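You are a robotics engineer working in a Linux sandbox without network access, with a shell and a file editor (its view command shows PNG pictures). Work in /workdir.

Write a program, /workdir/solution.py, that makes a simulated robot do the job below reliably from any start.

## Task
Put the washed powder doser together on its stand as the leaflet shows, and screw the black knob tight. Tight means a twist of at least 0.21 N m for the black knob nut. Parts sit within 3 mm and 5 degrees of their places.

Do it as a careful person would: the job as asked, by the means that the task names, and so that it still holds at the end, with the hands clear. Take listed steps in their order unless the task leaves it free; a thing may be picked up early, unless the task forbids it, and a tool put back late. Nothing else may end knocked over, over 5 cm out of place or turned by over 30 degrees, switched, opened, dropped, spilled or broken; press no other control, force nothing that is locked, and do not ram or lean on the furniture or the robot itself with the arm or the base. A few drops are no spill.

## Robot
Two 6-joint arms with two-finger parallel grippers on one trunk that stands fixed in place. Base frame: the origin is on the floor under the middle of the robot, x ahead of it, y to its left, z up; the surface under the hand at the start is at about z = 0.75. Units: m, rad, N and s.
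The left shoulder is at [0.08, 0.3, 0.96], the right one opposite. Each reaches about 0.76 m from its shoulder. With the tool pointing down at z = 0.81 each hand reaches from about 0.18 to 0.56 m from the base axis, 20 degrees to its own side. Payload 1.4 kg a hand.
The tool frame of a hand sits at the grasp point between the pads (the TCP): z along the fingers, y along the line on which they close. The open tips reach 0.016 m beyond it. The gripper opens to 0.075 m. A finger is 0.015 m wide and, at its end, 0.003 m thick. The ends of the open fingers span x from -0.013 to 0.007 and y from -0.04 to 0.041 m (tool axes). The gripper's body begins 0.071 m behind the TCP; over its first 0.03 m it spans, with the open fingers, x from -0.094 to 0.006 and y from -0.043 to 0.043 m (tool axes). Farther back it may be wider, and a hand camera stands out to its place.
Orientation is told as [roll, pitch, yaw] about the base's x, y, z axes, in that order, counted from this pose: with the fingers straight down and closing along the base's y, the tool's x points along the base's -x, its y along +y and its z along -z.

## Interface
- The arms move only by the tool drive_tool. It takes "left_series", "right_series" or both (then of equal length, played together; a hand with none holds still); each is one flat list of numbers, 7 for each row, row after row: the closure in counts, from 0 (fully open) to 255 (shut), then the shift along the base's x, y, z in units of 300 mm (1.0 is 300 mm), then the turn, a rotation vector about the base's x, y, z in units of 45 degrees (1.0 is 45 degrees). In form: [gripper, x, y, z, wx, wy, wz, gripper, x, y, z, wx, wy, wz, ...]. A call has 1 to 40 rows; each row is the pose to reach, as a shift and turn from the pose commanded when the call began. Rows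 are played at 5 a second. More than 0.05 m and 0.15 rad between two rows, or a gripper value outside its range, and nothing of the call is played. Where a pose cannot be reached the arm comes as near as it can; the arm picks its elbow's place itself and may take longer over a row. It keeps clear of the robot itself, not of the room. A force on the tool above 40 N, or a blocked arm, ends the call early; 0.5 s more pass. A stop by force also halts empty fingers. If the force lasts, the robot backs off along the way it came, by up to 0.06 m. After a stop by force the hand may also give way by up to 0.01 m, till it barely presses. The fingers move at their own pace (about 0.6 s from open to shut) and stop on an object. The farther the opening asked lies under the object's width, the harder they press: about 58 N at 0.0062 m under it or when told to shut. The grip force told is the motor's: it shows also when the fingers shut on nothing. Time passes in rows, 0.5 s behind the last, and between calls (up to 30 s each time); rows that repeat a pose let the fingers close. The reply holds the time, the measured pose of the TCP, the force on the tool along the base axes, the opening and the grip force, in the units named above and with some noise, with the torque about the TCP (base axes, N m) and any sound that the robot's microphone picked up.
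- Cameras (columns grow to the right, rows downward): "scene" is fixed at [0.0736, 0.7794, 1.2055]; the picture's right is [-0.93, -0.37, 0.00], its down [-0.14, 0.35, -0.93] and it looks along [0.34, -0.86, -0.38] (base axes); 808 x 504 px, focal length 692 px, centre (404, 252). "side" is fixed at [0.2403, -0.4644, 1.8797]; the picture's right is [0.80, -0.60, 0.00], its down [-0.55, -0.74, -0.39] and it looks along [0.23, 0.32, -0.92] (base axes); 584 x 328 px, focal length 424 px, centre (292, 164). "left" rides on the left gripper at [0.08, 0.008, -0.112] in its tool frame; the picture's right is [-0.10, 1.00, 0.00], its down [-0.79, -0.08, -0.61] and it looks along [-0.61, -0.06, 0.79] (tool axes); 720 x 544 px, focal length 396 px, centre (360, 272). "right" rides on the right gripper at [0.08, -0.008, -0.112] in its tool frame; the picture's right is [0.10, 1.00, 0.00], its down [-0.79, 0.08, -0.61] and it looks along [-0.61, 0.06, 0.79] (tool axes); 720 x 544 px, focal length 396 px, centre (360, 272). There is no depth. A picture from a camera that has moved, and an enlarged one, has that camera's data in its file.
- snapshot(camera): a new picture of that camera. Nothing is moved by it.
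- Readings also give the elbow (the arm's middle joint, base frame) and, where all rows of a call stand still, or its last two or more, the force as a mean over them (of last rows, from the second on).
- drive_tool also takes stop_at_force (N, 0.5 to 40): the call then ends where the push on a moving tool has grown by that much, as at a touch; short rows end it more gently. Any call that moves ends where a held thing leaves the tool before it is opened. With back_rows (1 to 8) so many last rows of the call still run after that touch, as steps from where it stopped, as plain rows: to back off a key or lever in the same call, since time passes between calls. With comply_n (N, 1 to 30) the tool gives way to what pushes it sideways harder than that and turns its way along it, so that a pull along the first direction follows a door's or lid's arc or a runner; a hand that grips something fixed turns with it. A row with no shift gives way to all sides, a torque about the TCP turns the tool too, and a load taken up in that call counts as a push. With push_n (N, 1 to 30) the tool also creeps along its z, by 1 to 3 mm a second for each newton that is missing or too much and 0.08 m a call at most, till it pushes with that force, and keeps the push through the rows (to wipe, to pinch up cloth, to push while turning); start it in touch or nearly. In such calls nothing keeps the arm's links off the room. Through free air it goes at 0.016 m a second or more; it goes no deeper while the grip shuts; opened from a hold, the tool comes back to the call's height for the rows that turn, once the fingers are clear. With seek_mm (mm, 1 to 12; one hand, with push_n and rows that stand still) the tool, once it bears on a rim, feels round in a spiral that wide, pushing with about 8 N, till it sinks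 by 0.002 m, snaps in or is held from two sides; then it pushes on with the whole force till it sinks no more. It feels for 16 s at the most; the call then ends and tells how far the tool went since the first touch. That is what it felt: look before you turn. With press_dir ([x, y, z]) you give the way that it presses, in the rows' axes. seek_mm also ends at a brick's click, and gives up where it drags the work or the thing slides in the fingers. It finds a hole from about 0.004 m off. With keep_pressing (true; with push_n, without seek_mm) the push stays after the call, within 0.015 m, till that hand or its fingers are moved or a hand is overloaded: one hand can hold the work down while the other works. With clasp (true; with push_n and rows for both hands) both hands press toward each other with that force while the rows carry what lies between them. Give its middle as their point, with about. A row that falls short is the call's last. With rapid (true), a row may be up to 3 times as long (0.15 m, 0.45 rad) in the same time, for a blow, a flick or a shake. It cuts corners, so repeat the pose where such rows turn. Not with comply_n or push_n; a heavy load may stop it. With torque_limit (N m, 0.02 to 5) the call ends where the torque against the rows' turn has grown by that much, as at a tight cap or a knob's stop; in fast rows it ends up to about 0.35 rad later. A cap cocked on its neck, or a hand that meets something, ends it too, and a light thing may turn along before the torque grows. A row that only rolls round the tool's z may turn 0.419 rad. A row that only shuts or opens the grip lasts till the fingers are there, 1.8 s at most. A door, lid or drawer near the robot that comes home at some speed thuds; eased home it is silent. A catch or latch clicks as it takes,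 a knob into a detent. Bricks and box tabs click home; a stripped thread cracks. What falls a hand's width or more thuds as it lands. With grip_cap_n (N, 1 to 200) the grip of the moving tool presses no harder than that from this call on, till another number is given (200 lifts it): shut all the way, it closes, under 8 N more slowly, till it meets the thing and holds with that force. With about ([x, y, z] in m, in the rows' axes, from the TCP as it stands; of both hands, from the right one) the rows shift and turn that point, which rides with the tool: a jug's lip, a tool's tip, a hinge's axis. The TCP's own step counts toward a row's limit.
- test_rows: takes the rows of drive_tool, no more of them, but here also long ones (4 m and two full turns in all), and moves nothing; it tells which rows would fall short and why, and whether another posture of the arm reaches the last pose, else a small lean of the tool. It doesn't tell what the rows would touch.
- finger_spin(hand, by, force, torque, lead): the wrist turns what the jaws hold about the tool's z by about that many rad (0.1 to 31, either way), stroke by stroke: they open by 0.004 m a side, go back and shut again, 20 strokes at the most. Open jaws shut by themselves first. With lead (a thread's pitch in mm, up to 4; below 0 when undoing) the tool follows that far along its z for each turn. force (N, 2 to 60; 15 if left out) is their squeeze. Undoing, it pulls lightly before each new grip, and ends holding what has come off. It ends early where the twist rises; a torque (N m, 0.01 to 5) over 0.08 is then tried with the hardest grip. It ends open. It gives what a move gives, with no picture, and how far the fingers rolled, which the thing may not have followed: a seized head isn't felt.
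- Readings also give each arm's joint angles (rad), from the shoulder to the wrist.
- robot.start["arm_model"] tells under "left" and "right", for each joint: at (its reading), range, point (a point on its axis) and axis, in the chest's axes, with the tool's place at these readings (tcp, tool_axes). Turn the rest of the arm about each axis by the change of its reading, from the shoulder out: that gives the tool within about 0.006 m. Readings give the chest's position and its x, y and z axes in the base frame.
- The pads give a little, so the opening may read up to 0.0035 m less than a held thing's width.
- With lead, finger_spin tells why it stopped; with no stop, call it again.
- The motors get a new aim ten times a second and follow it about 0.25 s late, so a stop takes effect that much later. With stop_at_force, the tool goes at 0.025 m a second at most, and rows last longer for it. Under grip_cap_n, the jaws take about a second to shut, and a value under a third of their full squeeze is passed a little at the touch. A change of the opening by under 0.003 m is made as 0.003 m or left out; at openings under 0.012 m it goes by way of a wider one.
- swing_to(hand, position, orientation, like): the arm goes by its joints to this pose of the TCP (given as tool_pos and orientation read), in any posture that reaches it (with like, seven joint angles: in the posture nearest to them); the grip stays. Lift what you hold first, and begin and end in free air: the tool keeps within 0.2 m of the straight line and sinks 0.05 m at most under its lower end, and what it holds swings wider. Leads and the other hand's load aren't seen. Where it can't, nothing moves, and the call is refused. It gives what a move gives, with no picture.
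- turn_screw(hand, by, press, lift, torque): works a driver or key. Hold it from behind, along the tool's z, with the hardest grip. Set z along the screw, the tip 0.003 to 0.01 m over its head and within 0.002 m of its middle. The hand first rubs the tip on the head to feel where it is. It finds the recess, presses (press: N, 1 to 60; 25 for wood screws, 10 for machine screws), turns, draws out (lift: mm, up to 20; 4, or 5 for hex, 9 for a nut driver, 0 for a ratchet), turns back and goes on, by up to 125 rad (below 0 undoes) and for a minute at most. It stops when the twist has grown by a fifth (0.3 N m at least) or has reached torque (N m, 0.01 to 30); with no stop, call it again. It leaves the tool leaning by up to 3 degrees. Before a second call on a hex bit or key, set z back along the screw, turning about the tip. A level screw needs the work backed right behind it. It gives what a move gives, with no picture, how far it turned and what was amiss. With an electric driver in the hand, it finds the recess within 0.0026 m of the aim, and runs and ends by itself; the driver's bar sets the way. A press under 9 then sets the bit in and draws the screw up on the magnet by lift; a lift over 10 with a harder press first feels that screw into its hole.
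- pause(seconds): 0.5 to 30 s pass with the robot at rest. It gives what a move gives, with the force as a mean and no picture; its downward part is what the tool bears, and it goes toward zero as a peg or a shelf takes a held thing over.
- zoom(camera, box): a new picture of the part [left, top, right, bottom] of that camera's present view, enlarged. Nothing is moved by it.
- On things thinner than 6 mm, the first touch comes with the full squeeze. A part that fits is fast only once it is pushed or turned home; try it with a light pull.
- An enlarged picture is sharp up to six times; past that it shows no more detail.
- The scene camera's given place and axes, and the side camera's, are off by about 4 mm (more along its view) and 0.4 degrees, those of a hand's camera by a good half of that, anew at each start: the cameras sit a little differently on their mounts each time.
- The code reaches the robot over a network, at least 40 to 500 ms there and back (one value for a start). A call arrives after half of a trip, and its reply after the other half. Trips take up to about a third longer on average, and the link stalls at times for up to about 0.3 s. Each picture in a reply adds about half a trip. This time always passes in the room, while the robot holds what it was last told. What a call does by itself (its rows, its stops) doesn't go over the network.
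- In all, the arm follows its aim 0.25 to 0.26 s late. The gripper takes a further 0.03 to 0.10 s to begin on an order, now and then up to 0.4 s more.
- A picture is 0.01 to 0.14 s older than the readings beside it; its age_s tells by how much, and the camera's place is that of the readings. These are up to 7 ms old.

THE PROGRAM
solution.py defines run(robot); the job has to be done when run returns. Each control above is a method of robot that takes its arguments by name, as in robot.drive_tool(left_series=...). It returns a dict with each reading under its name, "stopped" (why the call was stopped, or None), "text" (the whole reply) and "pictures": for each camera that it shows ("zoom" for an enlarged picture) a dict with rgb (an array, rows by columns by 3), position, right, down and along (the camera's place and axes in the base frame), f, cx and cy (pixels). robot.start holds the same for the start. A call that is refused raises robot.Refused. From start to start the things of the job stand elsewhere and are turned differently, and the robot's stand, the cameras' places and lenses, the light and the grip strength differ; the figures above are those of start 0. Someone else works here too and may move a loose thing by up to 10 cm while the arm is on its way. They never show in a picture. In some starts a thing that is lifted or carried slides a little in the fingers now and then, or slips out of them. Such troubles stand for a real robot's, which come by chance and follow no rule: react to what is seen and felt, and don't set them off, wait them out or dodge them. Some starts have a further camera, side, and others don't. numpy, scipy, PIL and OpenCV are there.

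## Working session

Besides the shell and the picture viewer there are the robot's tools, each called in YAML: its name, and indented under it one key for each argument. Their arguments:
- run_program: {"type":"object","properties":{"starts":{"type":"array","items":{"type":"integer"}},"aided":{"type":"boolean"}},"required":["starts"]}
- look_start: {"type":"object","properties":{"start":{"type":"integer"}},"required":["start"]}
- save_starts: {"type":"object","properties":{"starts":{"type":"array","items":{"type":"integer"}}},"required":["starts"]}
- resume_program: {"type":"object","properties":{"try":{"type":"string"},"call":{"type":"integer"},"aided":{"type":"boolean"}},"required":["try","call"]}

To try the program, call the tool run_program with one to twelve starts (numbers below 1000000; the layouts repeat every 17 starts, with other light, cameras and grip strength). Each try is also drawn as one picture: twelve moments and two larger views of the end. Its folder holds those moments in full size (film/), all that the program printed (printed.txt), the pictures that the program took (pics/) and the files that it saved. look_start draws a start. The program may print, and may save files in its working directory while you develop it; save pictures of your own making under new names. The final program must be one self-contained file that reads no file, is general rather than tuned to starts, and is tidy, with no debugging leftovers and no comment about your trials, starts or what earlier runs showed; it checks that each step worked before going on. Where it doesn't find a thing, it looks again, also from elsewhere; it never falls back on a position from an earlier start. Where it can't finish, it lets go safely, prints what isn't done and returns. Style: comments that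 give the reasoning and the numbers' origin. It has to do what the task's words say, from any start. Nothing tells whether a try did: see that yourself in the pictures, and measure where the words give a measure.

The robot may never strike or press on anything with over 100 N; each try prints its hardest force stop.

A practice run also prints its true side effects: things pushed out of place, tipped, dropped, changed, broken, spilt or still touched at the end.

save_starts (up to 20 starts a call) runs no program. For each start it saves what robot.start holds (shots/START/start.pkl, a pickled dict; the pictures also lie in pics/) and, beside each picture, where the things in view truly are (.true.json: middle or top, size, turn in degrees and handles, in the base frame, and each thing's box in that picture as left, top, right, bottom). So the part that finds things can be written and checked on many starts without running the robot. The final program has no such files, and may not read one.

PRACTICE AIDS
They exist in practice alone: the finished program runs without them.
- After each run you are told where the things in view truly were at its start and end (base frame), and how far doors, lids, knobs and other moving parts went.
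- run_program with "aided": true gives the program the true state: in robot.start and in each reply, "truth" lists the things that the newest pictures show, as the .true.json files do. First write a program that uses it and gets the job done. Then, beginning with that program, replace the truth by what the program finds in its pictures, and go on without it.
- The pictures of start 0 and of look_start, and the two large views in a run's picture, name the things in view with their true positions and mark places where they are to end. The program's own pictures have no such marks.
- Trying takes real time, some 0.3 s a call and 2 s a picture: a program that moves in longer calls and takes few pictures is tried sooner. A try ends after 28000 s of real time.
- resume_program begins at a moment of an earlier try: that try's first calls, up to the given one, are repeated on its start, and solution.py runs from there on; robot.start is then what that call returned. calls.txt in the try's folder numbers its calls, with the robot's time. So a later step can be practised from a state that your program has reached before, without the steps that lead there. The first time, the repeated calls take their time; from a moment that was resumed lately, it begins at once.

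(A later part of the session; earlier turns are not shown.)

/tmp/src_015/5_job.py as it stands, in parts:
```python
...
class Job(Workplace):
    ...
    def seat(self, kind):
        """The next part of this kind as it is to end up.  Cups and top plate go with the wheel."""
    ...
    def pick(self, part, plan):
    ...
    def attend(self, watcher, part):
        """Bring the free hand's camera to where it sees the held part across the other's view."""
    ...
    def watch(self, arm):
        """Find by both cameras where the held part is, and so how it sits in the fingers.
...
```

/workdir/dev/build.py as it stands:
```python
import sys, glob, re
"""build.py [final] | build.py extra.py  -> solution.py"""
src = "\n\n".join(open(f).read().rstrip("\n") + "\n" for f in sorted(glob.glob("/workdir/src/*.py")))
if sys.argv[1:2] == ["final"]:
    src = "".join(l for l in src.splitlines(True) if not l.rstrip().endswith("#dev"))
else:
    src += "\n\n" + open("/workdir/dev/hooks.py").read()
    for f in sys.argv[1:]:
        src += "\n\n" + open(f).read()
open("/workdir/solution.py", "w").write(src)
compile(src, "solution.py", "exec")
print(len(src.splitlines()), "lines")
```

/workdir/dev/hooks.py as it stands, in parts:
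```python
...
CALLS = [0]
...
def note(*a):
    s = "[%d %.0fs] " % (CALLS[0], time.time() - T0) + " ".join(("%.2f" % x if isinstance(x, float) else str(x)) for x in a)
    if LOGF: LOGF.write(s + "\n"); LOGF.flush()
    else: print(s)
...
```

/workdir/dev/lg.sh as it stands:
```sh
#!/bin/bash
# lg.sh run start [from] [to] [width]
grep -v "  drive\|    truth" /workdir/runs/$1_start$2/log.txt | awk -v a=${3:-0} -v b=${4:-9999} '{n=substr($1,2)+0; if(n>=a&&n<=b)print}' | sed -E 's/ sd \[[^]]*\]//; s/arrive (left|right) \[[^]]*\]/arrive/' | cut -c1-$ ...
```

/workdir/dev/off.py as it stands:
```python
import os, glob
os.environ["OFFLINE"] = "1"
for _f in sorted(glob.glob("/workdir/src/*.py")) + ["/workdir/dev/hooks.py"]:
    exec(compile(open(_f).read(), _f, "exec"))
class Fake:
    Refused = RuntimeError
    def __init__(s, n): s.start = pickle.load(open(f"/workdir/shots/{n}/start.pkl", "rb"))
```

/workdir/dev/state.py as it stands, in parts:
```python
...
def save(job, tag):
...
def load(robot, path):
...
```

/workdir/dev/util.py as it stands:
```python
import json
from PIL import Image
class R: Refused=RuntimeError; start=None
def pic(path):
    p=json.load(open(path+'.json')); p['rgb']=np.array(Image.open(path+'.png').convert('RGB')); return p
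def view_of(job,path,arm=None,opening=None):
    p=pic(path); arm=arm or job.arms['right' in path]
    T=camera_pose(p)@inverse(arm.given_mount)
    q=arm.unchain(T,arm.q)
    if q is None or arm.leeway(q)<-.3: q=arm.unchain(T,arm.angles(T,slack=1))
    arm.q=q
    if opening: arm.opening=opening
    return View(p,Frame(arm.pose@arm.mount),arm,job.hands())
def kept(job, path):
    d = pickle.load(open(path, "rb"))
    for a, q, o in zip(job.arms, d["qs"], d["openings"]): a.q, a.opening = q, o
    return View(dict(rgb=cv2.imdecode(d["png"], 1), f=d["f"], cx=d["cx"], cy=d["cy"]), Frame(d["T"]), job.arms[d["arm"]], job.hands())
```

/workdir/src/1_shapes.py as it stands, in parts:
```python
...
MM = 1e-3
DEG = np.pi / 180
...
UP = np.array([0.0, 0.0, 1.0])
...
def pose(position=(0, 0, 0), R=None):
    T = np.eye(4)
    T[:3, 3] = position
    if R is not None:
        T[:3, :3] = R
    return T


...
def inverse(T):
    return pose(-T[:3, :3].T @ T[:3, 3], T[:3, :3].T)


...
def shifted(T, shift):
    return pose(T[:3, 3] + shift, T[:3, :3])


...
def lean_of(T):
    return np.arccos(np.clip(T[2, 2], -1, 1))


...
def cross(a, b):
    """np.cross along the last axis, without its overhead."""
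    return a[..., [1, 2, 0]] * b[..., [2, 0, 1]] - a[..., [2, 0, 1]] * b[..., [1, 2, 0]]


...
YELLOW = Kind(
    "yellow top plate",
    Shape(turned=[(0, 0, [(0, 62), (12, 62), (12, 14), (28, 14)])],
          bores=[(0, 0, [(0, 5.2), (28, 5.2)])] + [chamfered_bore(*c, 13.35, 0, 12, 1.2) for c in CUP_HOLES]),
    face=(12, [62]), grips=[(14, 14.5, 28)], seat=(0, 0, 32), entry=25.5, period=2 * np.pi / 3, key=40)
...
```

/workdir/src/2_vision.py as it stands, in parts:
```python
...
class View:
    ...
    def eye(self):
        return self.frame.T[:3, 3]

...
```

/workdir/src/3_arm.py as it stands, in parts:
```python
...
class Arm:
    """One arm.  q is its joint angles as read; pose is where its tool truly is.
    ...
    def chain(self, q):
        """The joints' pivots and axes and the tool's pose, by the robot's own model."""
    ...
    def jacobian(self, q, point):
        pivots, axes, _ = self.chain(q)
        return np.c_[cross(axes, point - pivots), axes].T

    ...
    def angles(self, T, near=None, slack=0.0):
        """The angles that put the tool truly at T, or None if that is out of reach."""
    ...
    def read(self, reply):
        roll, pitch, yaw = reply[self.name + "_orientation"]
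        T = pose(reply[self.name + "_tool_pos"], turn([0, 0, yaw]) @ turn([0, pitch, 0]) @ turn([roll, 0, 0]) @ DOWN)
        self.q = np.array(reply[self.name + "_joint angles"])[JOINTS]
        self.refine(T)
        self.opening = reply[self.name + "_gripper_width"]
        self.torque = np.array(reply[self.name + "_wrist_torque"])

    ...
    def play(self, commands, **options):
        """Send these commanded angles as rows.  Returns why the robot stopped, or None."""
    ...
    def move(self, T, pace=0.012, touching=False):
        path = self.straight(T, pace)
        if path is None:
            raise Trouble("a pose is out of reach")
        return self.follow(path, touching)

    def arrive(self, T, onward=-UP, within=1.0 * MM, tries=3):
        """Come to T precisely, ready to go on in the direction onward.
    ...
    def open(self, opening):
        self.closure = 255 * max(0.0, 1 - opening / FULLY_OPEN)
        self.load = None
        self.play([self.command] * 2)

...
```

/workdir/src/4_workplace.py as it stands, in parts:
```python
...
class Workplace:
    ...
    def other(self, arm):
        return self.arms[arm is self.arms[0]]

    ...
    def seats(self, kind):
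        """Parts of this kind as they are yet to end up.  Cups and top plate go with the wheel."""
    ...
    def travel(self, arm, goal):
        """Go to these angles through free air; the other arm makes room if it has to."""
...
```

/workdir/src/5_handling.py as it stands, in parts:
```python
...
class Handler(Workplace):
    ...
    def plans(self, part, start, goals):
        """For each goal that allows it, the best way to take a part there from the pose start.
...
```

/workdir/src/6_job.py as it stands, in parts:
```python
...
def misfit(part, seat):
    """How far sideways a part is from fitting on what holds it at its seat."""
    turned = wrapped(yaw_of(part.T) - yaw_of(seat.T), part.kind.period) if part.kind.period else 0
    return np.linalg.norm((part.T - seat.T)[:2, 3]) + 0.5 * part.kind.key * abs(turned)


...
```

```bash
cd /workdir && dev/lg.sh 019 14 272 366 210 | grep -v arrive | cut -c1-200 | head -110
```

```text
[272 1297s] lowered 10.45 21.80 floor 0
[273 1305s] wiggled 7 21.80 21.97
[275 1309s] measure yellow top plate [-0.4  0.2 54.9] yaw 119.3 lean 0.6 moved [ -0.3  -0.2   1.0 -10.1  30.8   1.5] [(0.97, 937), (0.73, 341), (0.0, 0), (0.76, 75), (0.91, 294), (0.91, 179), (0.66, 9
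[275 1309s] entered? 22.93 0.44 0.59
[276 1320s] wiggled 14.00 22.18
[277 1325s] lowered 10.18 22.46 floor 0
[278 1333s] wiggled 7 22.46 22.94
[280 1338s] measure yellow top plate [-0.3  0.2 54.9] yaw 119.4 lean 1.2 moved [ -0.4   0.2  -0.1 -11.0  28.2  -0.2] [(0.97, 930), (0.73, 345), (0.0, 0), (0.72, 73), (0.9, 301), (0.96, 200), (0.71, 11
[280 1338s] entered? 22.85 0.42 1.20
[281 1348s] wiggled 24.00 21.26
[282 1352s] lowered 9.26 22.13 floor 0
[283 1360s] wiggled 7 22.13 22.53
[285 1367s] wide 0.27 0.97 [573.3  24.2 889.7] yaw 40.2 lean 3.2
[285 1367s] measure yellow top plate [-0.2  0.2 54.7] yaw 119.5 lean 3.2 moved [ -1.8  -0.3   0.2 -26.9  66.4   3.5] [(0.97, 681), (0.77, 360), (0.0, 0), (0.73, 70), (0.89, 290), (0.93, 239), (0.75, 1
[285 1367s] entered? 22.68 0.39 3.16
[288 1381s] measure yellow top plate [-0.1 -0.0 59.7] yaw 119.6 lean 3.7 moved [-0.2  0.1 -2.3  1.4  4.1 -0.3] [(0.97, 669), (0.71, 356), (0.0, 0), (0.74, 65), (0.93, 323), (0.94, 332), (0.77, 184), (
[292 1396s] measure yellow top plate [-0.9  1.1 67.5] yaw 119.1 lean 0.4 moved [-0.3  1.6  2.4  2.0 -1.6 -3.1] [(0.98, 656), (0.6, 379), (0.0, 0), (0.77, 88), (0.95, 344), (0.91, 364), (0.86, 188), (0
[292 1396s] lined up? [ -0.9  -1.1 -35.5  -5.9   3.0  -1.5] aside 1.48
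[293 1402s] lowered 20.00 23.79 floor 0
[294 1411s] wiggled 7 23.79 23.48
[296 1415s] measure yellow top plate [-0.7  1.2 56.1] yaw 119.0 lean 0.8 moved [ 0.7 -0.3  0.6  3.1  0.3 -2.7] [(0.98, 678), (0.58, 331), (0.0, 0), (0.74, 64), (0.88, 285), (0.94, 273), (0.86, 177), (
[296 1415s] entered? 24.12 1.38 0.77
[299 1422s] measure yellow top plate [ 0.3 -0.7 60.1] yaw 119.2 lean 0.3 moved [-0.5  1.0 -2.5  1.3  3.3  3.5] [(0.97, 673), (0.74, 350), (0.0, 0), (0.71, 70), (0.92, 314), (0.93, 305), (0.74, 179), (
[302 1433s] measure yellow top plate [ 0.2  0.8 65.7] yaw 119.0 lean 0.2 moved [ 0.6  0.3  2.3  1.3 -2.0 -5.0] [(0.98, 657), (0.61, 380), (0.0, 0), (0.77, 88), (0.93, 334), (0.93, 355), (0.86, 185), (
[302 1433s] lined up? [ -0.8   0.1 -33.7  -1.6   3.1  -0.3] aside 0.86
[303 1439s] lowered 20.00 25.14 floor 0
[304 1448s] wiggled 7 25.14 25.64
[306 1453s] measure yellow top plate [-3.0 10.7 57.9] yaw 119.1 lean 3.0 moved [ 0.8 -0.2  0.3  4.1 -0.7 -0.1] [(0.97, 664), (0.74, 425), (0.0, 0), (0.73, 58), (0.92, 276), (0.95, 264), (0.72, 176), (
[306 1453s] entered? 25.91 11.19 2.96
[309 1463s] measure yellow top plate [-2.6 10.0 60.1] yaw 119.1 lean 2.2 moved [-0.3  0.2 -2.4  1.0  5.5 -1.9] [(0.98, 665), (0.6, 436), (0.0, 0), (0.8, 63), (0.91, 294), (0.95, 282), (0.82, 177), (0.
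[315 1485s] measure yellow top plate [-1.3  1.6 65.8] yaw 118.9 lean 0.5 moved [-0.2  1.1  2.1  1.4 -2.6 -0.1] [(0.98, 657), (0.57, 375), (0.0, 0), (0.74, 86), (0.92, 326), (0.92, 354), (0.88, 185), (
[315 1485s] lined up? [ -1.3  -1.5 -33.8  -4.7   7.8   1.1] aside 2.05
[316 1490s] lowered 20.00 25.13 floor 0
[317 1499s] wiggled 7 25.13 25.47
[319 1503s] measure yellow top plate [-2.7  8.1 57.7] yaw 119.0 lean 2.8 moved [ 0.6 -0.1  0.3  4.6  0.2 -0.4] [(0.95, 664), (0.75, 430), (0.0, 0), (0.77, 59), (0.9, 278), (0.92, 271), (0.73, 176), (0
[319 1503s] entered? 25.73 8.59 2.85
[322 1512s] measure yellow top plate [-2.2  6.6 59.9] yaw 119.0 lean 1.9 moved [-0.5  0.5 -2.1  0.5  4.3 -2.0] [(0.97, 668), (0.59, 331), (0.0, 0), (0.79, 61), (0.92, 297), (0.94, 288), (0.88, 177), (
[327 1526s] measure yellow top plate [-1.1  0.8 65.9] yaw 118.7 lean 0.5 moved [ 0.3  0.5  2.6  1.7 -2.8 -4.2] [(0.97, 655), (0.6, 375), (0.0, 0), (0.77, 88), (0.94, 329), (0.91, 354), (0.87, 185), (0
[327 1526s] lined up? [ -0.6  -1.2 -33.9  -5.6   5.9   4.9] aside 1.48
[328 1531s] lowered 20.00 24.09 floor 0
[329 1539s] wiggled 7 24.09 23.98
[331 1543s] measure yellow top plate [-0.7  1.7 56.6] yaw 118.7 lean 0.8 moved [ 0.5 -0.1  0.6  3.6  2.3 -0.0] [(0.97, 674), (0.58, 345), (0.0, 0), (0.81, 64), (0.87, 285), (0.95, 274), (0.89, 177), (
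[331 1543s] entered? 24.61 1.98 0.82
[334 1552s] measure yellow top plate [ 0.2 -0.5 59.0] yaw 118.7 lean 0.2 moved [-0.4  0.8 -2.7  2.0  3.3 -1.5] [(0.97, 677), (0.63, 350), (0.0, 0), (0.75, 64), (0.9, 307), (0.94, 295), (0.89, 179), (0
[338 1563s] measure yellow top plate [-1.3  1.3 68.5] yaw 119.2 lean 0.5 moved [ 0.4  0.5  1.9  0.7 -1.1  0.2] [(0.98, 655), (0.62, 377), (0.0, 0), (0.73, 88), (0.94, 344), (0.92, 364), (0.84, 189), (
[338 1563s] lined up? [ -1.0  -1.5 -36.5   0.5   8.0  -4.0] aside 1.89
[339 1569s] lowered 20.00 23.77 floor 0
[340 1576s] wiggled 7 23.77 23.75
[342 1580s] measure yellow top plate [-0.7  1.3 56.3] yaw 119.2 lean 0.9 moved [ 0.2 -0.2  0.5  2.5  1.7 -2.7] [(0.98, 680), (0.56, 336), (0.0, 0), (0.79, 64), (0.9, 279), (0.95, 269), (0.89, 178), (0
[342 1580s] entered? 24.27 1.59 0.87
[345 1590s] measure yellow top plate [-0.5  1.0 60.6] yaw 119.2 lean 0.6 moved [ 0.1  0.1 -2.8  0.7  4.0 -1.5] [(0.97, 672), (0.62, 341), (0.0, 0), (0.66, 68), (0.92, 308), (0.96, 300), (0.87, 178), (
[349 1603s] measure yellow top plate [ 1.1  0.8 64.7] yaw 118.8 lean 0.4 moved [ 0.4  0.3  2.2  2.0 -2.5 -2.1] [(0.98, 660), (0.61, 376), (0.0, 0), (0.79, 85), (0.93, 327), (0.94, 341), (0.86, 183), (
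[349 1603s] lined up? [ -1.0   0.9 -32.7   4.7   4.6   3.7] aside 1.42
[350 1607s] lowered 20.00 23.43 floor 0
[351 1617s] wiggled 7 23.43 23.11
[353 1621s] measure yellow top plate [ 1.0  0.8 55.5] yaw 118.8 lean 1.1 moved [ 0.8 -0.6  0.4  3.6  0.2 -2.5] [(0.97, 684), (0.78, 329), (0.0, 0), (0.75, 67), (0.89, 288), (0.96, 268), (0.77, 177), (
[353 1621s] entered? 23.50 1.30 1.07
[354 1630s] wiggled 14.00 22.84
[355 1635s] lowered 10.84 22.84 floor 0
[356 1644s] wiggled 7 22.84 23.24
[358 1647s] measure yellow top plate [ 0.6  0.8 55.7] yaw 118.9 lean 1.9 moved [-0.5  0.1  0.5 -9.4 27.9 -0.7] [(0.98, 669), (0.61, 335), (0.0, 0), (0.78, 64), (0.84, 294), (0.96, 263), (0.91, 175), (
[358 1648s] entered? 23.69 1.00 1.85
[361 1655s] measure yellow top plate [ 1.5 -1.1 61.5] yaw 118.9 lean 1.6 moved [ 0.0 -0.3 -2.8  2.9  4.0 -1.5] [(0.96, 657), (0.8, 351), (0.0, 0), (0.7, 80), (0.94, 315), (0.94, 313), (0.73, 176), (0.
[363 1663s] TROUBLE the yellow top plate would not go in
[364 1669s] IMPASSE there is no place to put the yellow top plate down
```

```bash
cd /workdir && dev/lg.sh 019 14 240 272 260 | grep -v "arrive\|recheck" | cut -c1-150; grep "  drive" runs/019_start14/log.txt | awk '{n=substr($1,2)+0; if(n>=266&&n<=284)print}' | cut -c1-190; echo; dev/lg.sh 019 21 280 440 260 | grep "lowered\|wiggled\|entered\|lined\|PLAN" | cut -c1-110 | head -70
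```

```text
[240 1181s] measure yellow top plate [-0.3 -0.1 54.7] yaw 121.5 lean 0.8 moved [ -0.5  -0.3   0.2 -13.9  34.3   5.2] [(0.96, 967), (0.71, 341), (0.0, 
[240 1181s] entered? 22.71 1.05 0.84
[243 1190s] measure yellow top plate [ 0.2 -1.1 61.8] yaw 121.4 lean 0.5 moved [ 0.1  0.3 -2.3  1.9  2.3 -3.0] [(0.96, 951), (0.69, 347), (0.0, 0), (0
[247 1206s] measure yellow top plate [-0.4 -0.8 64.2] yaw 119.2 lean 0.2 moved [-0.1  1.3  1.9  1.6 -2.2  1.8] [(0.95, 954), (0.7, 345), (0.0, 0), (0.
[247 1206s] lined up? [  0.9  -0.2 -32.2   3.2   1.8   1.3] aside 0.97
[248 1211s] lowered 20.00 24.02 floor 0
[249 1220s] wiggled 7 24.02 23.59
[251 1224s] measure yellow top plate [-0.9  1.3 56.3] yaw 119.2 lean 0.4 moved [ 0.4 -0.4  0.7  2.0  0.8 -4.2] [(0.96, 969), (0.73, 343), (0.0, 0), (0
[251 1224s] entered? 24.32 1.59 0.36
[254 1233s] measure yellow top plate [-1.6  3.0 64.1] yaw 119.3 lean 0.3 moved [ 0.1  0.5 -2.2  1.0  3.8  0.6] [(0.96, 948), (0.67, 343), (0.0, 0), (0
[257 1243s] measure yellow top plate [-1.6 -0.0 63.0] yaw 119.2 lean 0.2 moved [ 0.2  1.0  1.6  1.6 -1.9 -1.7] [(0.96, 953), (0.7, 340), (0.0, 0), (0.
[257 1243s] lined up? [  0.3  -1.6 -31.0  -3.5   1.7   0.5] aside 1.63
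[260 1253s] measure yellow top plate [ 0.1  1.1 65.2] yaw 119.3 lean 0.1 moved [ 0.1  0.4 -0.0  3.0 -0.2  1.7] [(0.96, 943), (0.69, 353), (0.0, 0), (0
[260 1253s] lined up? [ -1.1  -0.1 -33.2  -2.3   0.3   1.2] aside 1.13
[261 1258s] lowered 20.00 24.36 floor 0
[262 1266s] wiggled 7 24.36 24.12
[264 1270s] measure yellow top plate [-0.4  1.8 56.8] yaw 119.2 lean 0.4 moved [ 0.1  0.0  0.7  2.5  2.6 -3.0] [(0.96, 962), (0.72, 348), (0.0, 0), (0
[264 1270s] entered? 24.83 1.90 0.41
[267 1278s] measure yellow top plate [-0.2  1.6 60.9] yaw 119.2 lean 0.2 moved [ 0.1 -0.1 -2.3  1.0  4.5 -0.9] [(0.96, 953), (0.66, 340), (0.0, 0), (0
[270 1287s] measure yellow top plate [-0.8  0.7 63.9] yaw 119.2 lean 0.2 moved [ 0.0  1.0  1.7 -0.5 -1.4 -2.3] [(0.96, 950), (0.68, 344), (0.0, 0), (0
[270 1287s] lined up? [ -0.6  -0.9 -31.9   0.0   3.0   2.7] aside 1.08
[271 1292s] lowered 20.00 22.45 floor 0
[272 1297s] lowered 10.45 21.80 floor 0
[268 1283s]   drive right 7 t=644 [569.0  19.2 930.2] w=26.6 lead [ -4.5   2.3  -1.7 -34.8  -6.7   7.8] F [-0.5  0.1 -0.1] Mz -0.01  
[271 1292s]   drive right 6 t=649 [568.6  19.0 920.7] w=26.6 lead [ -4.7   9.5  -3.7 -39.8  -6.9   7.7] F [-1.9 -1.1  0.7] Mz 0.00  
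[272 1297s]   drive right 6 t=651 [569.1  19.2 919.9] w=26.6 lead [ -5.0  19.4   7.6 -49.4  -8.7   7.3] F [-3.6 -2.5  5.9] Mz 0.01  
[273 1305s]   drive right 16 t=655 [568.7  19.1 920.1] w=26.6 lead [ -0.7  15.0   1.6 -44.1   2.1   0.2] F [-2.4 -2.1  3.9] Mz 0.01  
[276 1320s]   drive right 16 t=662 [568.7  18.8 919.2] w=26.6 lead [  0.9  25.9   5.0 -53.9   5.4   2.6] F [-8.1 -4.3  5.9] Mz -0.02  
[277 1325s]   drive right 6 t=664 [568.8  19.7 919.5] w=26.6 lead [ -1.4  17.6  20.1 -67.4   1.2   1.3] F [-5.0 -3.2  7.2] Mz -0.02  
[278 1333s]   drive right 16 t=668 [569.1  19.0 919.9] w=26.6 lead [  2.2  13.9   6.9 -50.8   7.2   0.3] F [-4.2 -1.0  4.3] Mz 0.00  
[281 1348s]   drive right 16 t=674 [568.7  19.7 918.1] w=26.6 lead [ -0.5  41.7   3.1 -50.4   2.0   2.2] F [-6.8 -4.2  7.1] Mz 0.01  
[282 1352s]   drive right 6 t=676 [569.6  20.0 918.9] w=26.6 lead [ -0.1  19.5  18.3 -65.1   2.0   2.8] F [-4.3 -3.2  6.9] Mz 0.03  
[283 1360s]   drive right 16 t=681 [569.6  19.6 919.3] w=26.6 lead [ -0.1  13.5   9.2 -55.3   1.4  -1.2] F [-5.1 -2.4  4.2] Mz 0.00  

[284 1052s] lined up? [  0.5  -1.5 -34.1  -4.8   2.1   2.9] aside 1.62
[285 1056s] lowered 20.00 22.37 floor 0
[286 1059s] lowered 10.37 21.90 floor 0
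[287 1066s] wiggled 7 21.90 22.15
[289 1068s] entered? 22.79 1.35 1.16
[290 1076s] wiggled 14.00 22.40
[291 1080s] lowered 10.40 22.43 floor 0
[292 1088s] wiggled 7 22.43 22.67
[294 1090s] entered? 22.78 1.56 1.08
[295 1099s] wiggled 24.00 21.62
[296 1103s] lowered 9.62 22.13 floor 0
[297 1109s] wiggled 7 22.13 22.26
[299 1111s] entered? 22.86 1.70 2.06
[300 1119s] wiggled 24.00 21.65
[301 1123s] lowered 9.65 22.07 floor 0
[302 1132s] wiggled 7 22.07 22.61
[304 1134s] entered? 22.97 1.81 3.10
[310 1144s] lined up? [ -0.1  -0.9 -32.7  -0.0   2.2   1.3] aside 0.89
[311 1148s] lowered 20.00 22.77 floor 0
[312 1156s] wiggled 7 22.77 22.41
[313 1160s] lowered 10.41 22.12 floor 0
[314 1170s] wiggled 7 22.12 22.26
[316 1172s] entered? 23.06 0.95 0.86
[317 1181s] wiggled 14.00 22.43
[318 1185s] lowered 10.43 22.43 floor 0
[319 1192s] wiggled 7 22.43 23.20
[321 1194s] entered? 23.20 1.20 2.24
[327 1207s] lined up? [  0.1  -1.5 -33.0  -1.1   5.3   1.1] aside 1.51
[328 1210s] lowered 20.00 24.55 floor 0
[329 1216s] wiggled 7 24.55 23.10
[331 1218s] entered? 23.69 1.88 1.00
[332 1227s] wiggled 14.00 22.90
[333 1232s] lowered 10.90 22.92 floor 0
[334 1240s] wiggled 7 22.92 23.24
[336 1242s] entered? 23.82 1.98 1.92
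[343 1258s] lined up? [  1.2   1.6 -33.2   4.2   3.4   4.7] aside 2.10
[344 1262s] lowered 20.00 23.05 floor 0
[345 1269s] wiggled 7 23.05 21.77
[346 1272s] lowered 9.77 21.48 floor 0
[347 1280s] wiggled 7 21.48 22.00
[349 1282s] entered? 22.66 0.72 0.97
[350 1290s] wiggled 14.00 22.22
[351 1295s] lowered 10.22 22.23 floor 0
[352 1303s] wiggled 7 22.23 22.43
[354 1305s] entered? 22.70 0.92 1.42
[355 1312s] wiggled 24.00 21.57
[356 1315s] lowered 9.57 22.07 floor 0
[357 1323s] wiggled 7 22.07 22.49
[359 1325s] entered? 22.79 1.10 2.48
[366 1341s] lined up? [ -1.0  -1.7 -32.0   1.5   0.4   0.2] aside 1.96
[367 1345s] lowered 20.00 24.23 floor 0
[368 1354s] wiggled 7 24.23 23.87
[370 1356s] entered? 24.77 2.70 0.33
[376 1369s] lined up? [ -0.2  -1.2 -33.6   0.5   3.9   0.5] aside 1.23
[377 1373s] lowered 20.00 23.01 floor 0
[378 1381s] wiggled 7 23.01 22.74
[380 1383s] entered? 23.58 1.62 0.47
[381 1393s] wiggled 14.00 23.13
[382 1395s] lowered 11.13 23.36 floor 0
[383 1404s] wiggled 7 23.36 23.61
[385 1406s] entered? 23.76 1.77 2.13
[396 1451s] PLAN yellow top plate 0.80 left [14.0 14.5 28.0] tilt 40.00 from [430.0  -0.0 750.0] yaw 60.0 lean
[412 1509s] lined up? [  2.6  -2.1 -30.7  -5.9  -6.8  17.0] aside 3.69
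[416 1521s] lined up? [  1.7  -0.4 -30.1   0.2  -2.5  -2.5] aside 1.76
[419 1529s] lined up? [  1.0  -0.2 -29.2   0.8  -7.8   1.0] aside 1.06
[420 1533s] lowered 20.00 18.75 floor 0
[421 1540s] lowered 6.75 7.84 floor 0
[422 1550s] lowered -3.00 0.34 floor 0
[424 1553s] entered? 0.81 0.42 0.65
[429 1580s] PLAN powder hopper 1.80 right [36.0 50.0 82.0] tilt 65.00 from [ 609.2 -319.2  748.7] yaw 21.5 lea
```

View /workdir/runs/019_start14/ov_280_measure.jpg

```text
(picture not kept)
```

```bash
cd /workdir/dev && grep -h "PLAN yellow\|CHECKPOINT" ../runs/019_start14/log.txt | cut -c1-200; cat > t16.py <<'EOF'
exec(open('off.py').read()); exec(open('state.py').read()); exec(open('util.py').read())
import re
job=load(R(),'../runs/019_start14/state_6.pkl')
part=next(p for p in job.loose if p.kind is YELLOW); seat=job.seats(YELLOW)[0]
plan=next(job.plans(part,part.T,[seat.T])); arm=plan.arm
T=shifted(plan.goal@plan.hold,UP*.0228); q=arm.angles(T); print(T[:3,3]*1000,q*1000, np.arctan2(T[1,2],T[0,2])/DEG)
J=arm.jacobian(q+arm.offsets,plan.goal[:3,3]+UP*.0235)
np.set_printoptions(precision=2)
rows=[]
for l in open('../runs/019_start14/log.txt'):
    m=re.match(r'\[(\d+).*drive right.*lead \[(.*?)\] F \[(.*?)\]',l)
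    if m and 225<int(m[1])<362:
        rows.append((int(m[1]),np.array(m[2].split(),float),np.array(m[3].split(),float)))
L=np.array([r[1] for r in rows]); F=np.array([r[2] for r in rows]); tau=-F@J[:3]
for j in range(6):
    A=np.c_[tau[:,j],np.ones(len(tau))]; c=np.linalg.lstsq(A,L[:,j]/1000,rcond=None)[0]; print(j,'k',1/c[0],'centre',c[1],'resid',np.std(A@c-L[:,j]/1000))
for r,t in zip(rows,tau):
    if 266<r[0]<285: print(r[0],r[1],t)
for K in ([80,80,80,10,10,10],[80,80,80,40,10,10]):
    Ji=np.linalg.inv(J); Kx=Ji.T@np.diag(K)@Ji
    print(K,'wrench for 10 mm down',Kx@np.r_[0,0,-.01,0,0,0],'free move for 5N down',np.linalg.solve(Kx,np.r_[0,0,-5,0,0,0])*1000)
EOF
python3 t16.py
```

```text
[28 121s] CHECKPOINT 0 call 28
[56 241s] CHECKPOINT 1 call 56
[89 388s] CHECKPOINT 2 call 89
[117 506s] CHECKPOINT 3 call 117
[141 654s] CHECKPOINT 4 call 141
[168 795s] CHECKPOINT 5 call 168
[197 976s] CHECKPOINT 6 call 197
[197 980s] PLAN yellow top plate 0.75 right [14.0 14.5 28.0] tilt 45.00 from [ 613.6 -194.7  750.6] yaw 18.3 lean 0.1 to [573.1  24.0 867.0] yaw 39.1 lean 0.0
[566.6  20.6 920.6] [ 586.8  803.4 1071.7  421.0 1623.4   73.4] 27.051871508669755
0 k -21550.99842745473 centre -0.0025429911517837207 resid 0.0025298874863404455
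1 k 101.10057984913989 centre -0.003593116120888979 resid 0.012405381485393266
2 k 83.26162995776122 centre -0.0004772132204117199 resid 0.007498205029029664
3 k 154.67886531671707 centre -0.03876217898471917 resid 0.013100865085831817
4 k -232.86585960929986 centre -0.0011982262690320106 resid 0.00530588144625743
5 k -2281.513268744548 centre 0.0038436639311827266 resid 0.003744019274491264
268 [ -4.50   2.30  -1.70 -34.80  -6.70   7.80] [-0.21 -0.08 -0.13 -0.10  0.07 -0.02]
271 [ -4.70   9.50  -3.70 -39.80  -6.90   7.70] [-0.05  0.26 -0.27 -0.41  0.00  0.01]
272 [ -5.00  19.40   7.60 -49.40  -8.70   7.30] [ 0.12  3.16  1.23 -0.17 -0.10  0.04]
273 [ -0.70  15.00   1.60 -44.10   2.10   0.20] [ 0.30  2.07  0.75 -0.17 -0.14  0.05]
276 [  0.90  25.90   5.00 -53.90   5.40   2.60] [-0.42  2.83  0.04 -1.28  0.05  0.01]
277 [ -1.40  17.60  20.10 -67.40   1.20   1.30] [ 0.02  3.81  1.35 -0.35 -0.08  0.03]
278 [  2.20  13.90   6.90 -50.80   7.20   0.30] [-0.85  2.24  0.68 -0.33  0.22 -0.06]
281 [ -0.50  41.70   3.10 -50.40   2.00   2.20] [-0.05  3.61  0.80 -0.84 -0.07  0.04]
282 [ -0.10  19.50  18.30 -65.10   2.00   2.80] [ 0.25  3.68  1.38 -0.25 -0.15  0.05]
283 [ -0.10  13.50   9.20 -55.30   1.40  -1.20] [-0.42  2.08  0.26 -0.69  0.08 -0.01]
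[80, 80, 80, 10, 10, 10] wrench for 10 mm down [-19.68 -13.17 -10.22   3.88  -6.24   0.38] free move for 5N down [-21.65 -13.35 -41.61 -70.78 112.82   2.48]
[80, 80, 80, 40, 10, 10] wrench for 10 mm down [-23.19 -15.66 -14.30   5.27  -8.54   0.52] free move for 5N down [-11.18  -6.48 -33.88 -41.26  67.78   2.48]
```

```bash
cd /workdir && for d in runs/015_* runs/016_* runs/019_*; do echo -n "$d: "; grep -v "  drive\|    truth" $d/log.txt | awk '/PLAN yellow/{f=1; print $7,$8,"tilt",$13} /PLAN powder/{f=0} f&&/lowered|wiggled/{printf "%s%s:%s ", substr($3,1,1),$4,($3=="wiggled"?$NF:$5)}' | tr '\n' ' ' | cut -c1-230; echo; done
```

```text
runs/015_start10: 
runs/015_start11: 
runs/015_start12: 
runs/015_start13: 
runs/015_start14: 
runs/015_start15: 0.21 right tilt 0.10 l31.51:20.00 l13.65:-3.00 

runs/015_start16: 
runs/015_start19: 0.19 right tilt -14.95 0.19 right tilt -15.18 l30.53:20.00 l20.38:8.38 l9.71:-3.00 

runs/015_start20: 
runs/015_start6: 0.17 right tilt -10.36 l31.24:20.00 w7.00:11.86 l11.86:-3.00 

runs/015_start8: 
runs/015_start9: 0.62 right tilt 12.29 l28.60:20.00 w7.00:12.98 l12.98:-3.00 

runs/016_start10: 
runs/016_start11: 0.20 right tilt -17.38 l31.00:20.00 l21.42:9.42 w7.00:0.65 

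runs/016_start12: 0.73 right tilt 12.40 l34.01:20.00 l21.61:9.61 l9.48:-3.00 

runs/016_start13: 0.98 right tilt 15.15 l32.75:20.00 w7.00:23.77 w14.00:23.16 w24.00:21.75 l21.75:9.75 w7.00:22.18 w14.00:21.64 w24.00:20.91 l30.26:20.00 w7.00:7.64 l7.64:-3.00 

runs/016_start16: 0.31 right tilt -4.83 l31.07:20.00 l19.52:7.52 l4.36:-3.00 

runs/016_start8: 0.31 right tilt -4.16 l31.05:20.00 w7.00:23.61 w14.00:8.37 l8.37:-3.00 

runs/019_start10: 0.24 right tilt 30.00 l20.00:21.42 l9.42:10.84 l-3.00:0.37 

runs/019_start12: 0.77 right tilt 45.00 l20.00:24.73 w7:24.96 l20.00:24.04 w7:24.15 l20.00:16.75 l-3.00:-0.17 

runs/019_start14: 0.75 right tilt 45.00 l20.00:22.74 w7:22.96 w14.00:21.39 l9.39:21.41 w7:21.47 w24.00:21.52 l9.52:22.27 w7:22.64 w24.00:21.25 l9.25:22.31 w7:22.88 w24.00:21.11 l9.11:21.97 w7:22.54 l20.00:24.02 w7:23.59 l20.00:24.36 w7:24.12 l20.00

runs/019_start19: 0.26 right tilt 30.00 l20.00:22.27 l10.27:10.23 l-3.00:-0.08 

runs/019_start21: 0.95 right tilt 50.00 l20.00:23.35 w7:23.79 w14.00:23.15 l11.15:23.36 w7:23.50 l20.00:23.09 w7:22.80 w14.00:22.64 l10.64:22.75 w7:22.78 w24.00:22.49 l10.49:23.31 w7:23.22 l20.00:22.37 l10.37:21.90 w7:22.15 w14.00:22.40 l10.40:22.4

runs/019_start8: 0.36 right tilt 35.00 l20.00:25.23 w7:25.68 l20.00:22.66 w7:16.00 l-3.00:0.80 
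```

```bash
cd /workdir/dev && cat > a6.py <<'EOF'
import re,glob,numpy as np
np.set_printoptions(precision=1,suppress=True)
for d in sorted(glob.glob('../runs/01[569]_*')):
    rows=[]
    for l in open(d+'/log.txt'):
        m=re.match(r'\[(\d+).*drive (\w+) (\d+).*lead \[(.*?)\] F \[(.*?)\]',l)
        if m and (int(m[1])<26 or m[3]=='7'): rows.append(np.array(m[5].split(),float))
    F=np.array(rows); print(d[8:],len(F),'mean',F.mean(0),'sd',F.std(0),'max',np.abs(F).max(0))
EOF
python3 a6.py
```

```text
015_start10 15 mean [-0.1  0.3 -0.4] sd [1.4 1.2 0.9] max [2.6 2.7 1.9]
015_start11 12 mean [ 0.   0.4 -0.1] sd [1.6 1.  0.8] max [3.9 3.  1.3]
015_start12 15 mean [-0.6 -0.3 -0.6] sd [1.4 1.2 1.1] max [2.7 2.3 2.3]
015_start13 54 mean [-0.3  0.2 -0.3] sd [1.4 0.8 0.9] max [5.  2.3 2.8]
015_start14 22 mean [-0.4 -0.1 -0.3] sd [1.3 0.8 0.8] max [2.5 1.7 2.2]
015_start15 90 mean [-0.3 -0.2 -0.3] sd [1.3 0.8 1.1] max [3.8 2.9 4.9]
015_start16 15 mean [-0.1  0.1 -0.1] sd [1.6 1.  0.8] max [4.4 2.2 1.5]
015_start19 96 mean [-0.1  0.  -0.2] sd [1.2 0.8 1.1] max [3.4 3.5 2.5]
015_start20 13 mean [-0.1 -0.  -0.3] sd [1.5 1.1 1.1] max [2.5 2.5 2.3]
015_start6 94 mean [-0.  -0.2 -0.2] sd [1.2 0.8 1.3] max [3.1 2.9 5.4]
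015_start8 15 mean [-0.5  0.2 -0.3] sd [1.2 0.9 1. ] max [2.3 1.5 2.6]
015_start9 80 mean [-0.2 -0.1 -0.2] sd [1.6 1.  1.1] max [3.8 2.  3.2]
016_start10 74 mean [-0.3 -0.   0.1] sd [1.  0.8 0.9] max [2.7 2.7 2.9]
016_start11 69 mean [-0.3 -0.1 -0.4] sd [1.4 0.8 1.3] max [3.7 2.6 3.9]
016_start12 74 mean [-0.6 -0.  -0.3] sd [1.3 0.9 1.3] max [2.9 3.9 3.9]
016_start13 75 mean [-0.9  0.1 -0.3] sd [1.4 1.1 1.1] max [4.8 3.  3.2]
016_start16 66 mean [-0.3 -0.2 -0.2] sd [1.3 0.9 1.1] max [4.2 3.6 3.3]
016_start8 74 mean [-0.5  0.1 -0.3] sd [1.3 1.  1. ] max [4.7 4.  2.8]
019_start10 74 mean [-0.6 -0.1 -0.2] sd [1.2 1.  1.2] max [5.3 3.5 3.7]
019_start12 75 mean [-0.7 -0.  -0.2] sd [1.3 1.1 1.4] max [3.3 2.5 5.6]
019_start14 65 mean [-0.8 -0.2 -0.4] sd [1.3 1.  1.2] max [4.9 2.8 3.1]
019_start19 69 mean [-0.3 -0.  -0.2] sd [1.1 0.8 1.1] max [3.8 2.4 3. ]
019_start21 82 mean [-0.8  0.1 -0.4] sd [1.2 0.9 1.1] max [3.8 2.1 3.8]
019_start8 101 mean [-0.4 -0.  -0.7] sd [1.6 1.2 2.5] max [10.7  5.3 14.7]
```

```bash
cd /workdir && cat dev/r6.py | head -30; cat > dev/r9.py <<'EOF'
import traceback
def run(robot):
    job = load(robot, "/workdir/runs/019_start14/state_6.pkl")
    rows = []
    read = Arm.read
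    def reading(arm, reply):
        read(arm, reply)
        if arm.load: rows.append((CALLS[0], arm.q + arm.offsets, arm.command - arm.q, np.r_[reply[arm.name + "_ft_force"], arm.torque], arm.jacobian(arm.q, arm.chain(arm.q)[2][:3, 3]), arm.centre, arm.band))
    Arm.read = reading
    try:
        part = next(p for p in job.loose if p.kind is YELLOW); seat = job.seats(YELLOW)[0]
        plan = next(job.plans(part, part.T, [seat.T])); arm = plan.arm
        seat.offset = inverse(seat.frame.T) @ plan.goal
        job.pick(part, plan)
        above = lambda h: shifted(seat.T, UP * (YELLOW.entry + h)) @ inverse(arm.grasp)
        job.travel(arm, arm.angles(above(22 * MM), slack=0.03)); job.attend(job.other(arm), part)
        arm.arrive(above(8 * MM), within=2 * MM, tries=2)
        for k in range(5):
            job.watch(arm); note("aside", misfit(part, seat) * 1000)
            if misfit(part, seat) < 1.2 * MM and lean_of(part.T) < 1.2 * DEG: break
            arm.arrive(above(5 * MM), tries=2)
        save(job, "lined"); pickle.dump(seat.offset, open("seat.pkl", "wb"))
        height = lambda: (arm.pose @ arm.grasp - seat.T)[2, 3]
        arm.move(shifted(arm.pose, UP * (.02 - height())), pace=0.005, touching=True); note("h", height() * 1000)
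        K = np.array([80, 80, 80, 20, 20, 20.])
        for push in (3, 3, 4, 4, 5, 5, 6, 6, 7, 7):
            _, _, _, W, J, _, _ = rows[-1]
            lever = (arm.pose @ arm.grasp)[:3, 3] - arm.pose[:3, 3]
            dF = W[:3] - UP * push
            dq = J.T @ np.r_[dF, cross(lever, dF)] / K
            arm.play([arm.command + 0.7 * dq] * 2); note("h", height() * 1000, "W", rows[-1][3] * [1, 1, 1, 100, 100, 100])
            if height() < .002: break
        job.watch(arm)
        base = arm.command
        for j in range(6):
            for s in (1, -1):
                arm.play([base + s * np.eye(6)[j] * [.02, .03, .025, .04, .05, .05][j]] * 2)
        arm.play([base] * 2)
    except Exception:
        note(traceback.format_exc()); print(traceback.format_exc()[-300:])
    pickle.dump(rows, open("rows.pkl", "wb"))
EOF
python3 dev/build.py dev/state.py dev/r9.py
```

```text
import traceback
class Stop(Exception): pass
def run(robot):
    global TRUTH
    TRUTH = True
    job = load(robot, "/workdir/runs/013_start4/state_6.pkl")
    def lower(arm, height):
        part = arm.load
        def see(tag):
            part.frame.T = arm.pose @ arm.grasp
            h = height()
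            job.measure(part, job.arms, spread(3 * MM, 3 * MM, 2 * DEG, 2 * DEG))
            note("SEE", tag, "read", h * 1000, "seen", (inverse(job.stand.T) @ part.T)[:3, 3] * 1000 - [0, 0, 32], lean_of(part.T) / DEG)
        arm.move(shifted(arm.pose, UP * (19.5 * MM - height())), pace=0.005, touching=True); see("lower")
        arm.wiggle(10 * MM, 3 * MM); see("wiggle")
        arm.wiggle(20 * MM, 5 * MM); see("wiggle20")
        if height() > 15 * MM:
            r = arm.robot.drive_tool(**{arm.name + "_series": [255., 0, 0, 0, 0, 0, 0] * 8}, push_n=12, press_dir=[0, 0, -1]); arm.read(r); note(r["text"][:600]); see("push12")
        if height() > 15 * MM:
            r = arm.robot.drive_tool(**{arm.name + "_series": [255., 0, 0, 0, 0, 0, 0] * 8}, push_n=20, press_dir=[0, 0, -1], seek_mm=3); arm.read(r); note(r["text"][:600]); see("seek20")
        raise Stop
    job.lower = lower
    try: job.step(YELLOW)
    except Stop: pass
    except Exception: note(traceback.format_exc())
2136 lines
```

resume_program:
  try: "019_start14"
  call: 197

```text
start 14: the program ran to its end; ended at 575 s after 44 calls; force stops 0; side effects: pd cover is still touched; picture: runs/020_start14/film.png
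truly, at the start (base frame, m): outlet spout middle [0.359, 0.153, 0.772], turned -63.0 degrees; white wear plate middle [0.549, 0.249, 0.765], turned -44.0 degrees; blue cup wheel middle [0.442, 0.32, 0.762], turned -73.0 degrees; measuring cup middle [0.412, -0.041, 0.768], turned -90.0 degrees; measuring cup middle [0.491, -0.182, 0.768], turned -101.0 degrees; measuring cup middle [0.455, -0.293, 0.768], turned -96.0 degrees; yellow top plate middle [0.622, -0.187, 0.764], turned -102.0 degrees; powder hopper middle [0.6, -0.375, 0.791], turned -5.0 degrees; black knob nut middle [0.406, 0.091, 0.761], turned 125.0 degrees; berry powder tub middle [0.666, 0.404, 0.806], turned -82.0 degrees; orange powder tub middle [0.69, 0.282, 0.806], turned -94.0 degrees; leaflet middle [0.793, -0.254, 0.899], turned -79.0 degrees
truly, at the end (base frame, m): outlet spout middle [0.542, 0.023, 0.821], turned -94.0 degrees; white wear plate middle [0.581, 0.031, 0.85], turned -79.0 degrees; blue cup wheel middle [0.581, 0.031, 0.855], turned -79.0 degrees; measuring cup middle [0.594, 0.069, 0.861], turned -99.0 degrees; measuring cup middle [0.607, 0.001, 0.861], turned -90.0 degrees; measuring cup middle [0.542, 0.023, 0.861], turned -67.0 degrees; yellow top plate middle [0.581, 0.031, 0.882], turned -79.0 degrees; powder hopper middle [0.6, -0.375, 0.791], turned -5.0 degrees; black knob nut middle [0.406, 0.091, 0.761], turned 125.0 degrees; orange powder tub middle [0.69, 0.282, 0.806], turned -94.0 degrees; berry powder tub middle [0.666, 0.404, 0.806], turned -82.0 degrees; leaflet middle [0.793, -0.254, 0.899], turned -79.0 degrees
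```

```bash
cd /workdir && grep -v "truth\|recheck\|arrive\|measure" runs/020_start14/log.txt | tail -36 | cut -c1-170; cat > /tmp/a.py <<'EOF'
import pickle,numpy as np
np.set_printoptions(precision=2,suppress=True,linewidth=200)
rows=pickle.load(open('/workdir/runs/020_start14/rows.pkl','rb'))
L=np.array([r[2] for r in rows]); tau=np.array([-r[4].T@r[3] for r in rows])
for j in range(6):
    A=np.c_[L[:,j],np.ones(len(L))]; c=np.linalg.lstsq(A,tau[:,j],rcond=None)[0]; print(j,'k',c[0],'resid',np.std(A@c-tau[:,j]),'sd',tau[:,j].std())
for r,t in list(zip(rows,tau))[-22:]: print(r[0],r[2]*1000,t)
EOF
python3 /tmp/a.py
```

```text
[205 954s]   drive right 3 t=510 [ 602.9 -197.7  779.9] w=26.8 lead [ -2.2  16.1 -10.9  -5.5  -4.1  -7.4] F [-1.2  0.8  1.0] Mz -0.05  
[206 960s]   drive right 7 t=513 [ 594.1 -199.9  800.4] w=26.7 lead [ -1.7 -33.5 -18.2 -11.7  -4.3  -6.7] F [ 0.5  0.6 -2.9] Mz -0.04  
[207 975s]   drive right 25 t=519 [564.4  20.6 941.8] w=26.7 lead [  5.5  13.7 -35.7  -0.7   0.4  -1.0] F [ 0.0 -0.1 -2.7] Mz -0.01  
[208 986s]   drive left 17 t=524 [525.3 139.2 989.7] w=74.8 lead [ -4.4  15.5 -14.4  13.1 -12.7  -7.3] F [-2.2  0.5 -0.9] Mz 0.05  
[209 990s]   drive right 7 t=526 [564.9  19.1 926.6] w=26.7 lead [ -2.5   7.7 -11.5 -29.4  -5.6   9.4] F [-1.1 -1.1 -0.9] Mz -0.01  
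[210 995s]   drive right 8 t=529 [568.7  22.0 931.5] w=26.7 lead [ -1.8   0.1   1.5 -33.7  -1.9   9.5] F [-0.3 -0.2 -2.4] Mz -0.03  
[212 999s] aside 3.66
[213 1007s]   drive right 8 t=534 [570.8  20.2 933.4] w=26.7 lead [ -4.9   8.7  -4.9 -28.8  -9.1   9.2] F [ 2.3  0.7 -0.6] Mz 0.00  
[215 1010s] aside 1.30
[216 1018s]   drive right 8 t=538 [570.6  20.3 928.4] w=26.7 lead [ -5.1   1.2  -4.5 -26.6  -8.0   8.4] F [-0.7 -1.3 -0.9] Mz 0.01  
[217 1023s]   drive right 8 t=541 [569.6  20.1 929.9] w=26.7 lead [ -5.0   4.5  -6.3 -29.1  -3.9   7.9] F [-1.6 -0.8 -1.8] Mz -0.02  
[219 1028s] aside 1.64
[220 1035s]   drive right 8 t=546 [570.9  18.9 932.4] w=26.7 lead [ -4.3   5.7  -1.3 -32.5  -7.9   9.6] F [-0.1 -0.4 -1.1] Mz -0.01  
[222 1040s] aside 0.39
[222 1040s] CHECKPOINT lined call 222
[223 1047s]   drive right 6 t=550 [570.7  18.7 922.5] w=26.7 lead [ -4.0   8.2   7.1 -43.2  -7.8   9.7] F [-0.9 -0.4  3.1] Mz 0.00  
[223 1047s] h 22.67
[224 1050s]   drive right 2 t=551 [570.3  19.0 921.4] w=26.7 lead [ -3.2   9.2   2.8 -30.9  -7.0   5.2] F [ 0.6  0.7 -0.8] Mz 0.01  
[224 1050s] h 21.67 W [ 0.6  0.7 -0.8 -2.0 -4.0  1.0]
[225 1058s]   drive right 2 t=553 [569.1  19.6 908.3] w=26.7 lead [-2.9 15.4 -7.8  6.6 -5.9  6.4] F [ 0.6  0.4 -0.4] Mz 0.01  
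[225 1058s] h 8.47 W [ 0.6  0.4 -0.4 -2.0  0.0  1.0]
[226 1071s]   drive right 2 t=554 [569.0  19.1 899.6] w=26.6 lead [-1.8 23.4  4.2 29.2 -4.3  5.8] F [-2.1 -0.1  1.6] Mz -0.02  
[226 1071s] h -0.23 W [ -2.1  -0.1   1.6  -5.0 -13.0  -2.0]
[229 1111s]   drive right 2 t=558 [567.1  22.8 899.6] w=26.6 lead [10.6 21.2  7.9 27.6 -6.8  5.4] F [ 0.5 -0.5  4.0] Mz -0.01  
[230 1126s]   drive right 2 t=559 [569.9  17.8 899.2] w=26.6 lead [-19.1  23.8   1.3  32.7  -3.4   7.7] F [-1.8  1.9  4.5] Mz -0.07  
[231 1144s]   drive right 2 t=561 [569.0  19.2 898.0] w=26.6 lead [-1.5 48.6  8.3 26.0 -2.3  7.1] F [-4.8 -3.1  4.1] Mz -0.03  
[232 1161s]   drive right 2 t=562 [569.5  19.3 901.2] w=26.6 lead [-2.1 -7.7 12.0 23.4 -5.9  6.4] F [4.8 3.5 1.5] Mz -0.01  
[233 1175s]   drive right 2 t=564 [569.2  19.5 898.8] w=26.6 lead [-2.3 25.4 19.5 41.8 -4.1  8.6] F [0.8 1.1 6.2] Mz -0.03  
[234 1189s]   drive right 2 t=565 [569.0  19.5 899.6] w=26.6 lead [ -3.0  26.6 -29.4  39.4  -6.4   7.5] F [-1.9 -1.2 -0.4] Mz 0.02  
[235 1206s]   drive right 2 t=566 [568.8  19.3 899.1] w=26.6 lead [-2.1 26.1 -4.3 78.0 -3.2  9.2] F [1.3 1.8 2.9] Mz -0.01  
[236 1222s]   drive right 2 t=568 [569.5  19.5 899.5] w=26.6 lead [-2.5 26.3 -5.3  2.7 -6.2  7.9] F [-1.3 -0.5  2.9] Mz -0.02  
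[237 1237s]   drive right 2 t=569 [569.4  18.2 899.2] w=26.6 lead [-3.5 27.5 -7.2 40.6 33.5  6.4] F [-0.3  0.1  0.0] Mz 0.03  
[238 1255s]   drive right 2 t=571 [568.3  20.9 899.6] w=26.6 lead [ -1.3  27.4  -5.9  41.3 -40.2   8.6] F [-0.2 -1.3  3.1] Mz -0.09  
[239 1273s]   drive right 2 t=572 [568.8  20.4 900.5] w=26.6 lead [-0.7 28.2 -4.4 39.8  1.6 34.8] F [0.4 0.8 4.5] Mz 0.04  
[240 1290s]   drive right 2 t=574 [568.5  19.0 899.0] w=26.6 lead [ -1.5  26.8  -5.1  36.9   4.7 -18.1] F [-2.0 -0.9  1.3] Mz -0.07  
[241 1309s]   drive right 2 t=575 [568.6  19.1 899.2] w=26.6 lead [-1.1 26.7 -4.5 36.7  1.8 14.6] F [-0.6 -0.1  0.0] Mz 0.02  
0 k 52.17937261499202 resid 0.33089969167428696 sd 0.4113272550685143
1 k 57.149732573829276 resid 1.2007499041260412 sd 1.5012093269876665
2 k 59.14851479406869 resid 0.8466953669101634 sd 1.0881014879326283
3 k 8.647002948148343 resid 0.4543974160212318 sd 0.5364174726610185
4 k 6.758297379357193 resid 0.0904725646926715 sd 0.11685552113438433
5 k 6.710290957383469 resid 0.05329257054756813 sd 0.07754773854830067
210 [ -1.84   0.09   1.48 -33.75  -1.91   9.47] [ 0.03 -1.45 -1.06 -0.45 -0.05  0.02]
213 [ -4.93   8.67  -4.9  -28.83  -9.1    9.19] [ 0.41 -0.4   0.14  0.28 -0.11  0.04]
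216 [ -5.07   1.22  -4.54 -26.63  -7.99   8.44] [ 0.43 -0.59 -0.65 -0.41 -0.14  0.08]
217 [ -4.99   4.48  -6.31 -29.09  -3.89   7.88] [-0.1  -1.1  -1.08 -0.62  0.    0.  ]
220 [ -4.26   5.68  -1.32 -32.53  -7.92   9.55] [ 0.18 -0.67 -0.51 -0.24 -0.06  0.02]
223 [ -4.04   8.21   7.11 -43.21  -7.76   9.69] [-0.09  1.72  0.95  0.18 -0.01  0.02]
224 [ -3.17   9.2    2.79 -30.87  -6.99   5.24] [-0.17 -0.43 -0.12  0.07  0.03  0.02]
225 [-2.93 15.44 -7.82  6.63 -5.89  6.43] [-0.02 -0.22 -0.02  0.07  0.    0.02]
226 [-1.77 23.42  4.17 29.23 -4.33  5.84] [-0.63  0.95  0.31 -0.04  0.08  0.02]
229 [10.65 21.17  7.86 27.62 -6.76  5.44] [ 0.44  2.47  1.7   0.7  -0.17  0.06]
230 [-19.09  23.83   1.29  32.71  -3.44   7.74] [-1.51  2.69  1.73  0.61  0.18  0.03]
231 [-1.45 48.63  8.27 26.01 -2.33  7.09] [ 0.03  2.34  0.53 -0.34 -0.14  0.09]
232 [-2.05 -7.66 11.96 23.39 -5.88  6.4 ] [-0.2   1.15  1.9   1.37 -0.02  0.04]
233 [-2.28 25.44 19.49 41.82 -4.14  8.61] [-0.27  3.81  2.81  1.22 -0.2   0.21]
234 [ -2.99  26.63 -29.38  39.38  -6.4    7.45] [-0.03 -0.22 -0.54 -0.38 -0.04  0.07]
235 [-2.14 26.09 -4.3  78.   -3.16  9.22] [-0.48  1.93  1.73  0.94 -0.01  0.08]
236 [-2.52 26.25 -5.29  2.68 -6.21  7.93] [-0.16  1.71  0.9   0.21 -0.14  0.15]
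237 [-3.52 27.47 -7.18 40.61 33.5   6.38] [-0.18  0.1   0.07  0.07  0.08 -0.01]
238 [ -1.31  27.38  -5.88  41.3  -40.2    8.63] [ 0.69  1.82  1.06  0.31 -0.42  0.18]
239 [-0.7  28.19 -4.38 39.75  1.61 34.79] [-0.32  2.72  1.98  0.83 -0.08  0.19]
240 [ -1.5   26.82  -5.14  36.93   4.68 -18.07] [-0.13  0.77  0.13 -0.13  0.09 -0.16]
241 [-1.08 26.74 -4.49 36.69  1.85 14.61] [-0.17  0.08 -0.02 -0.01 -0.02  0.09]
```

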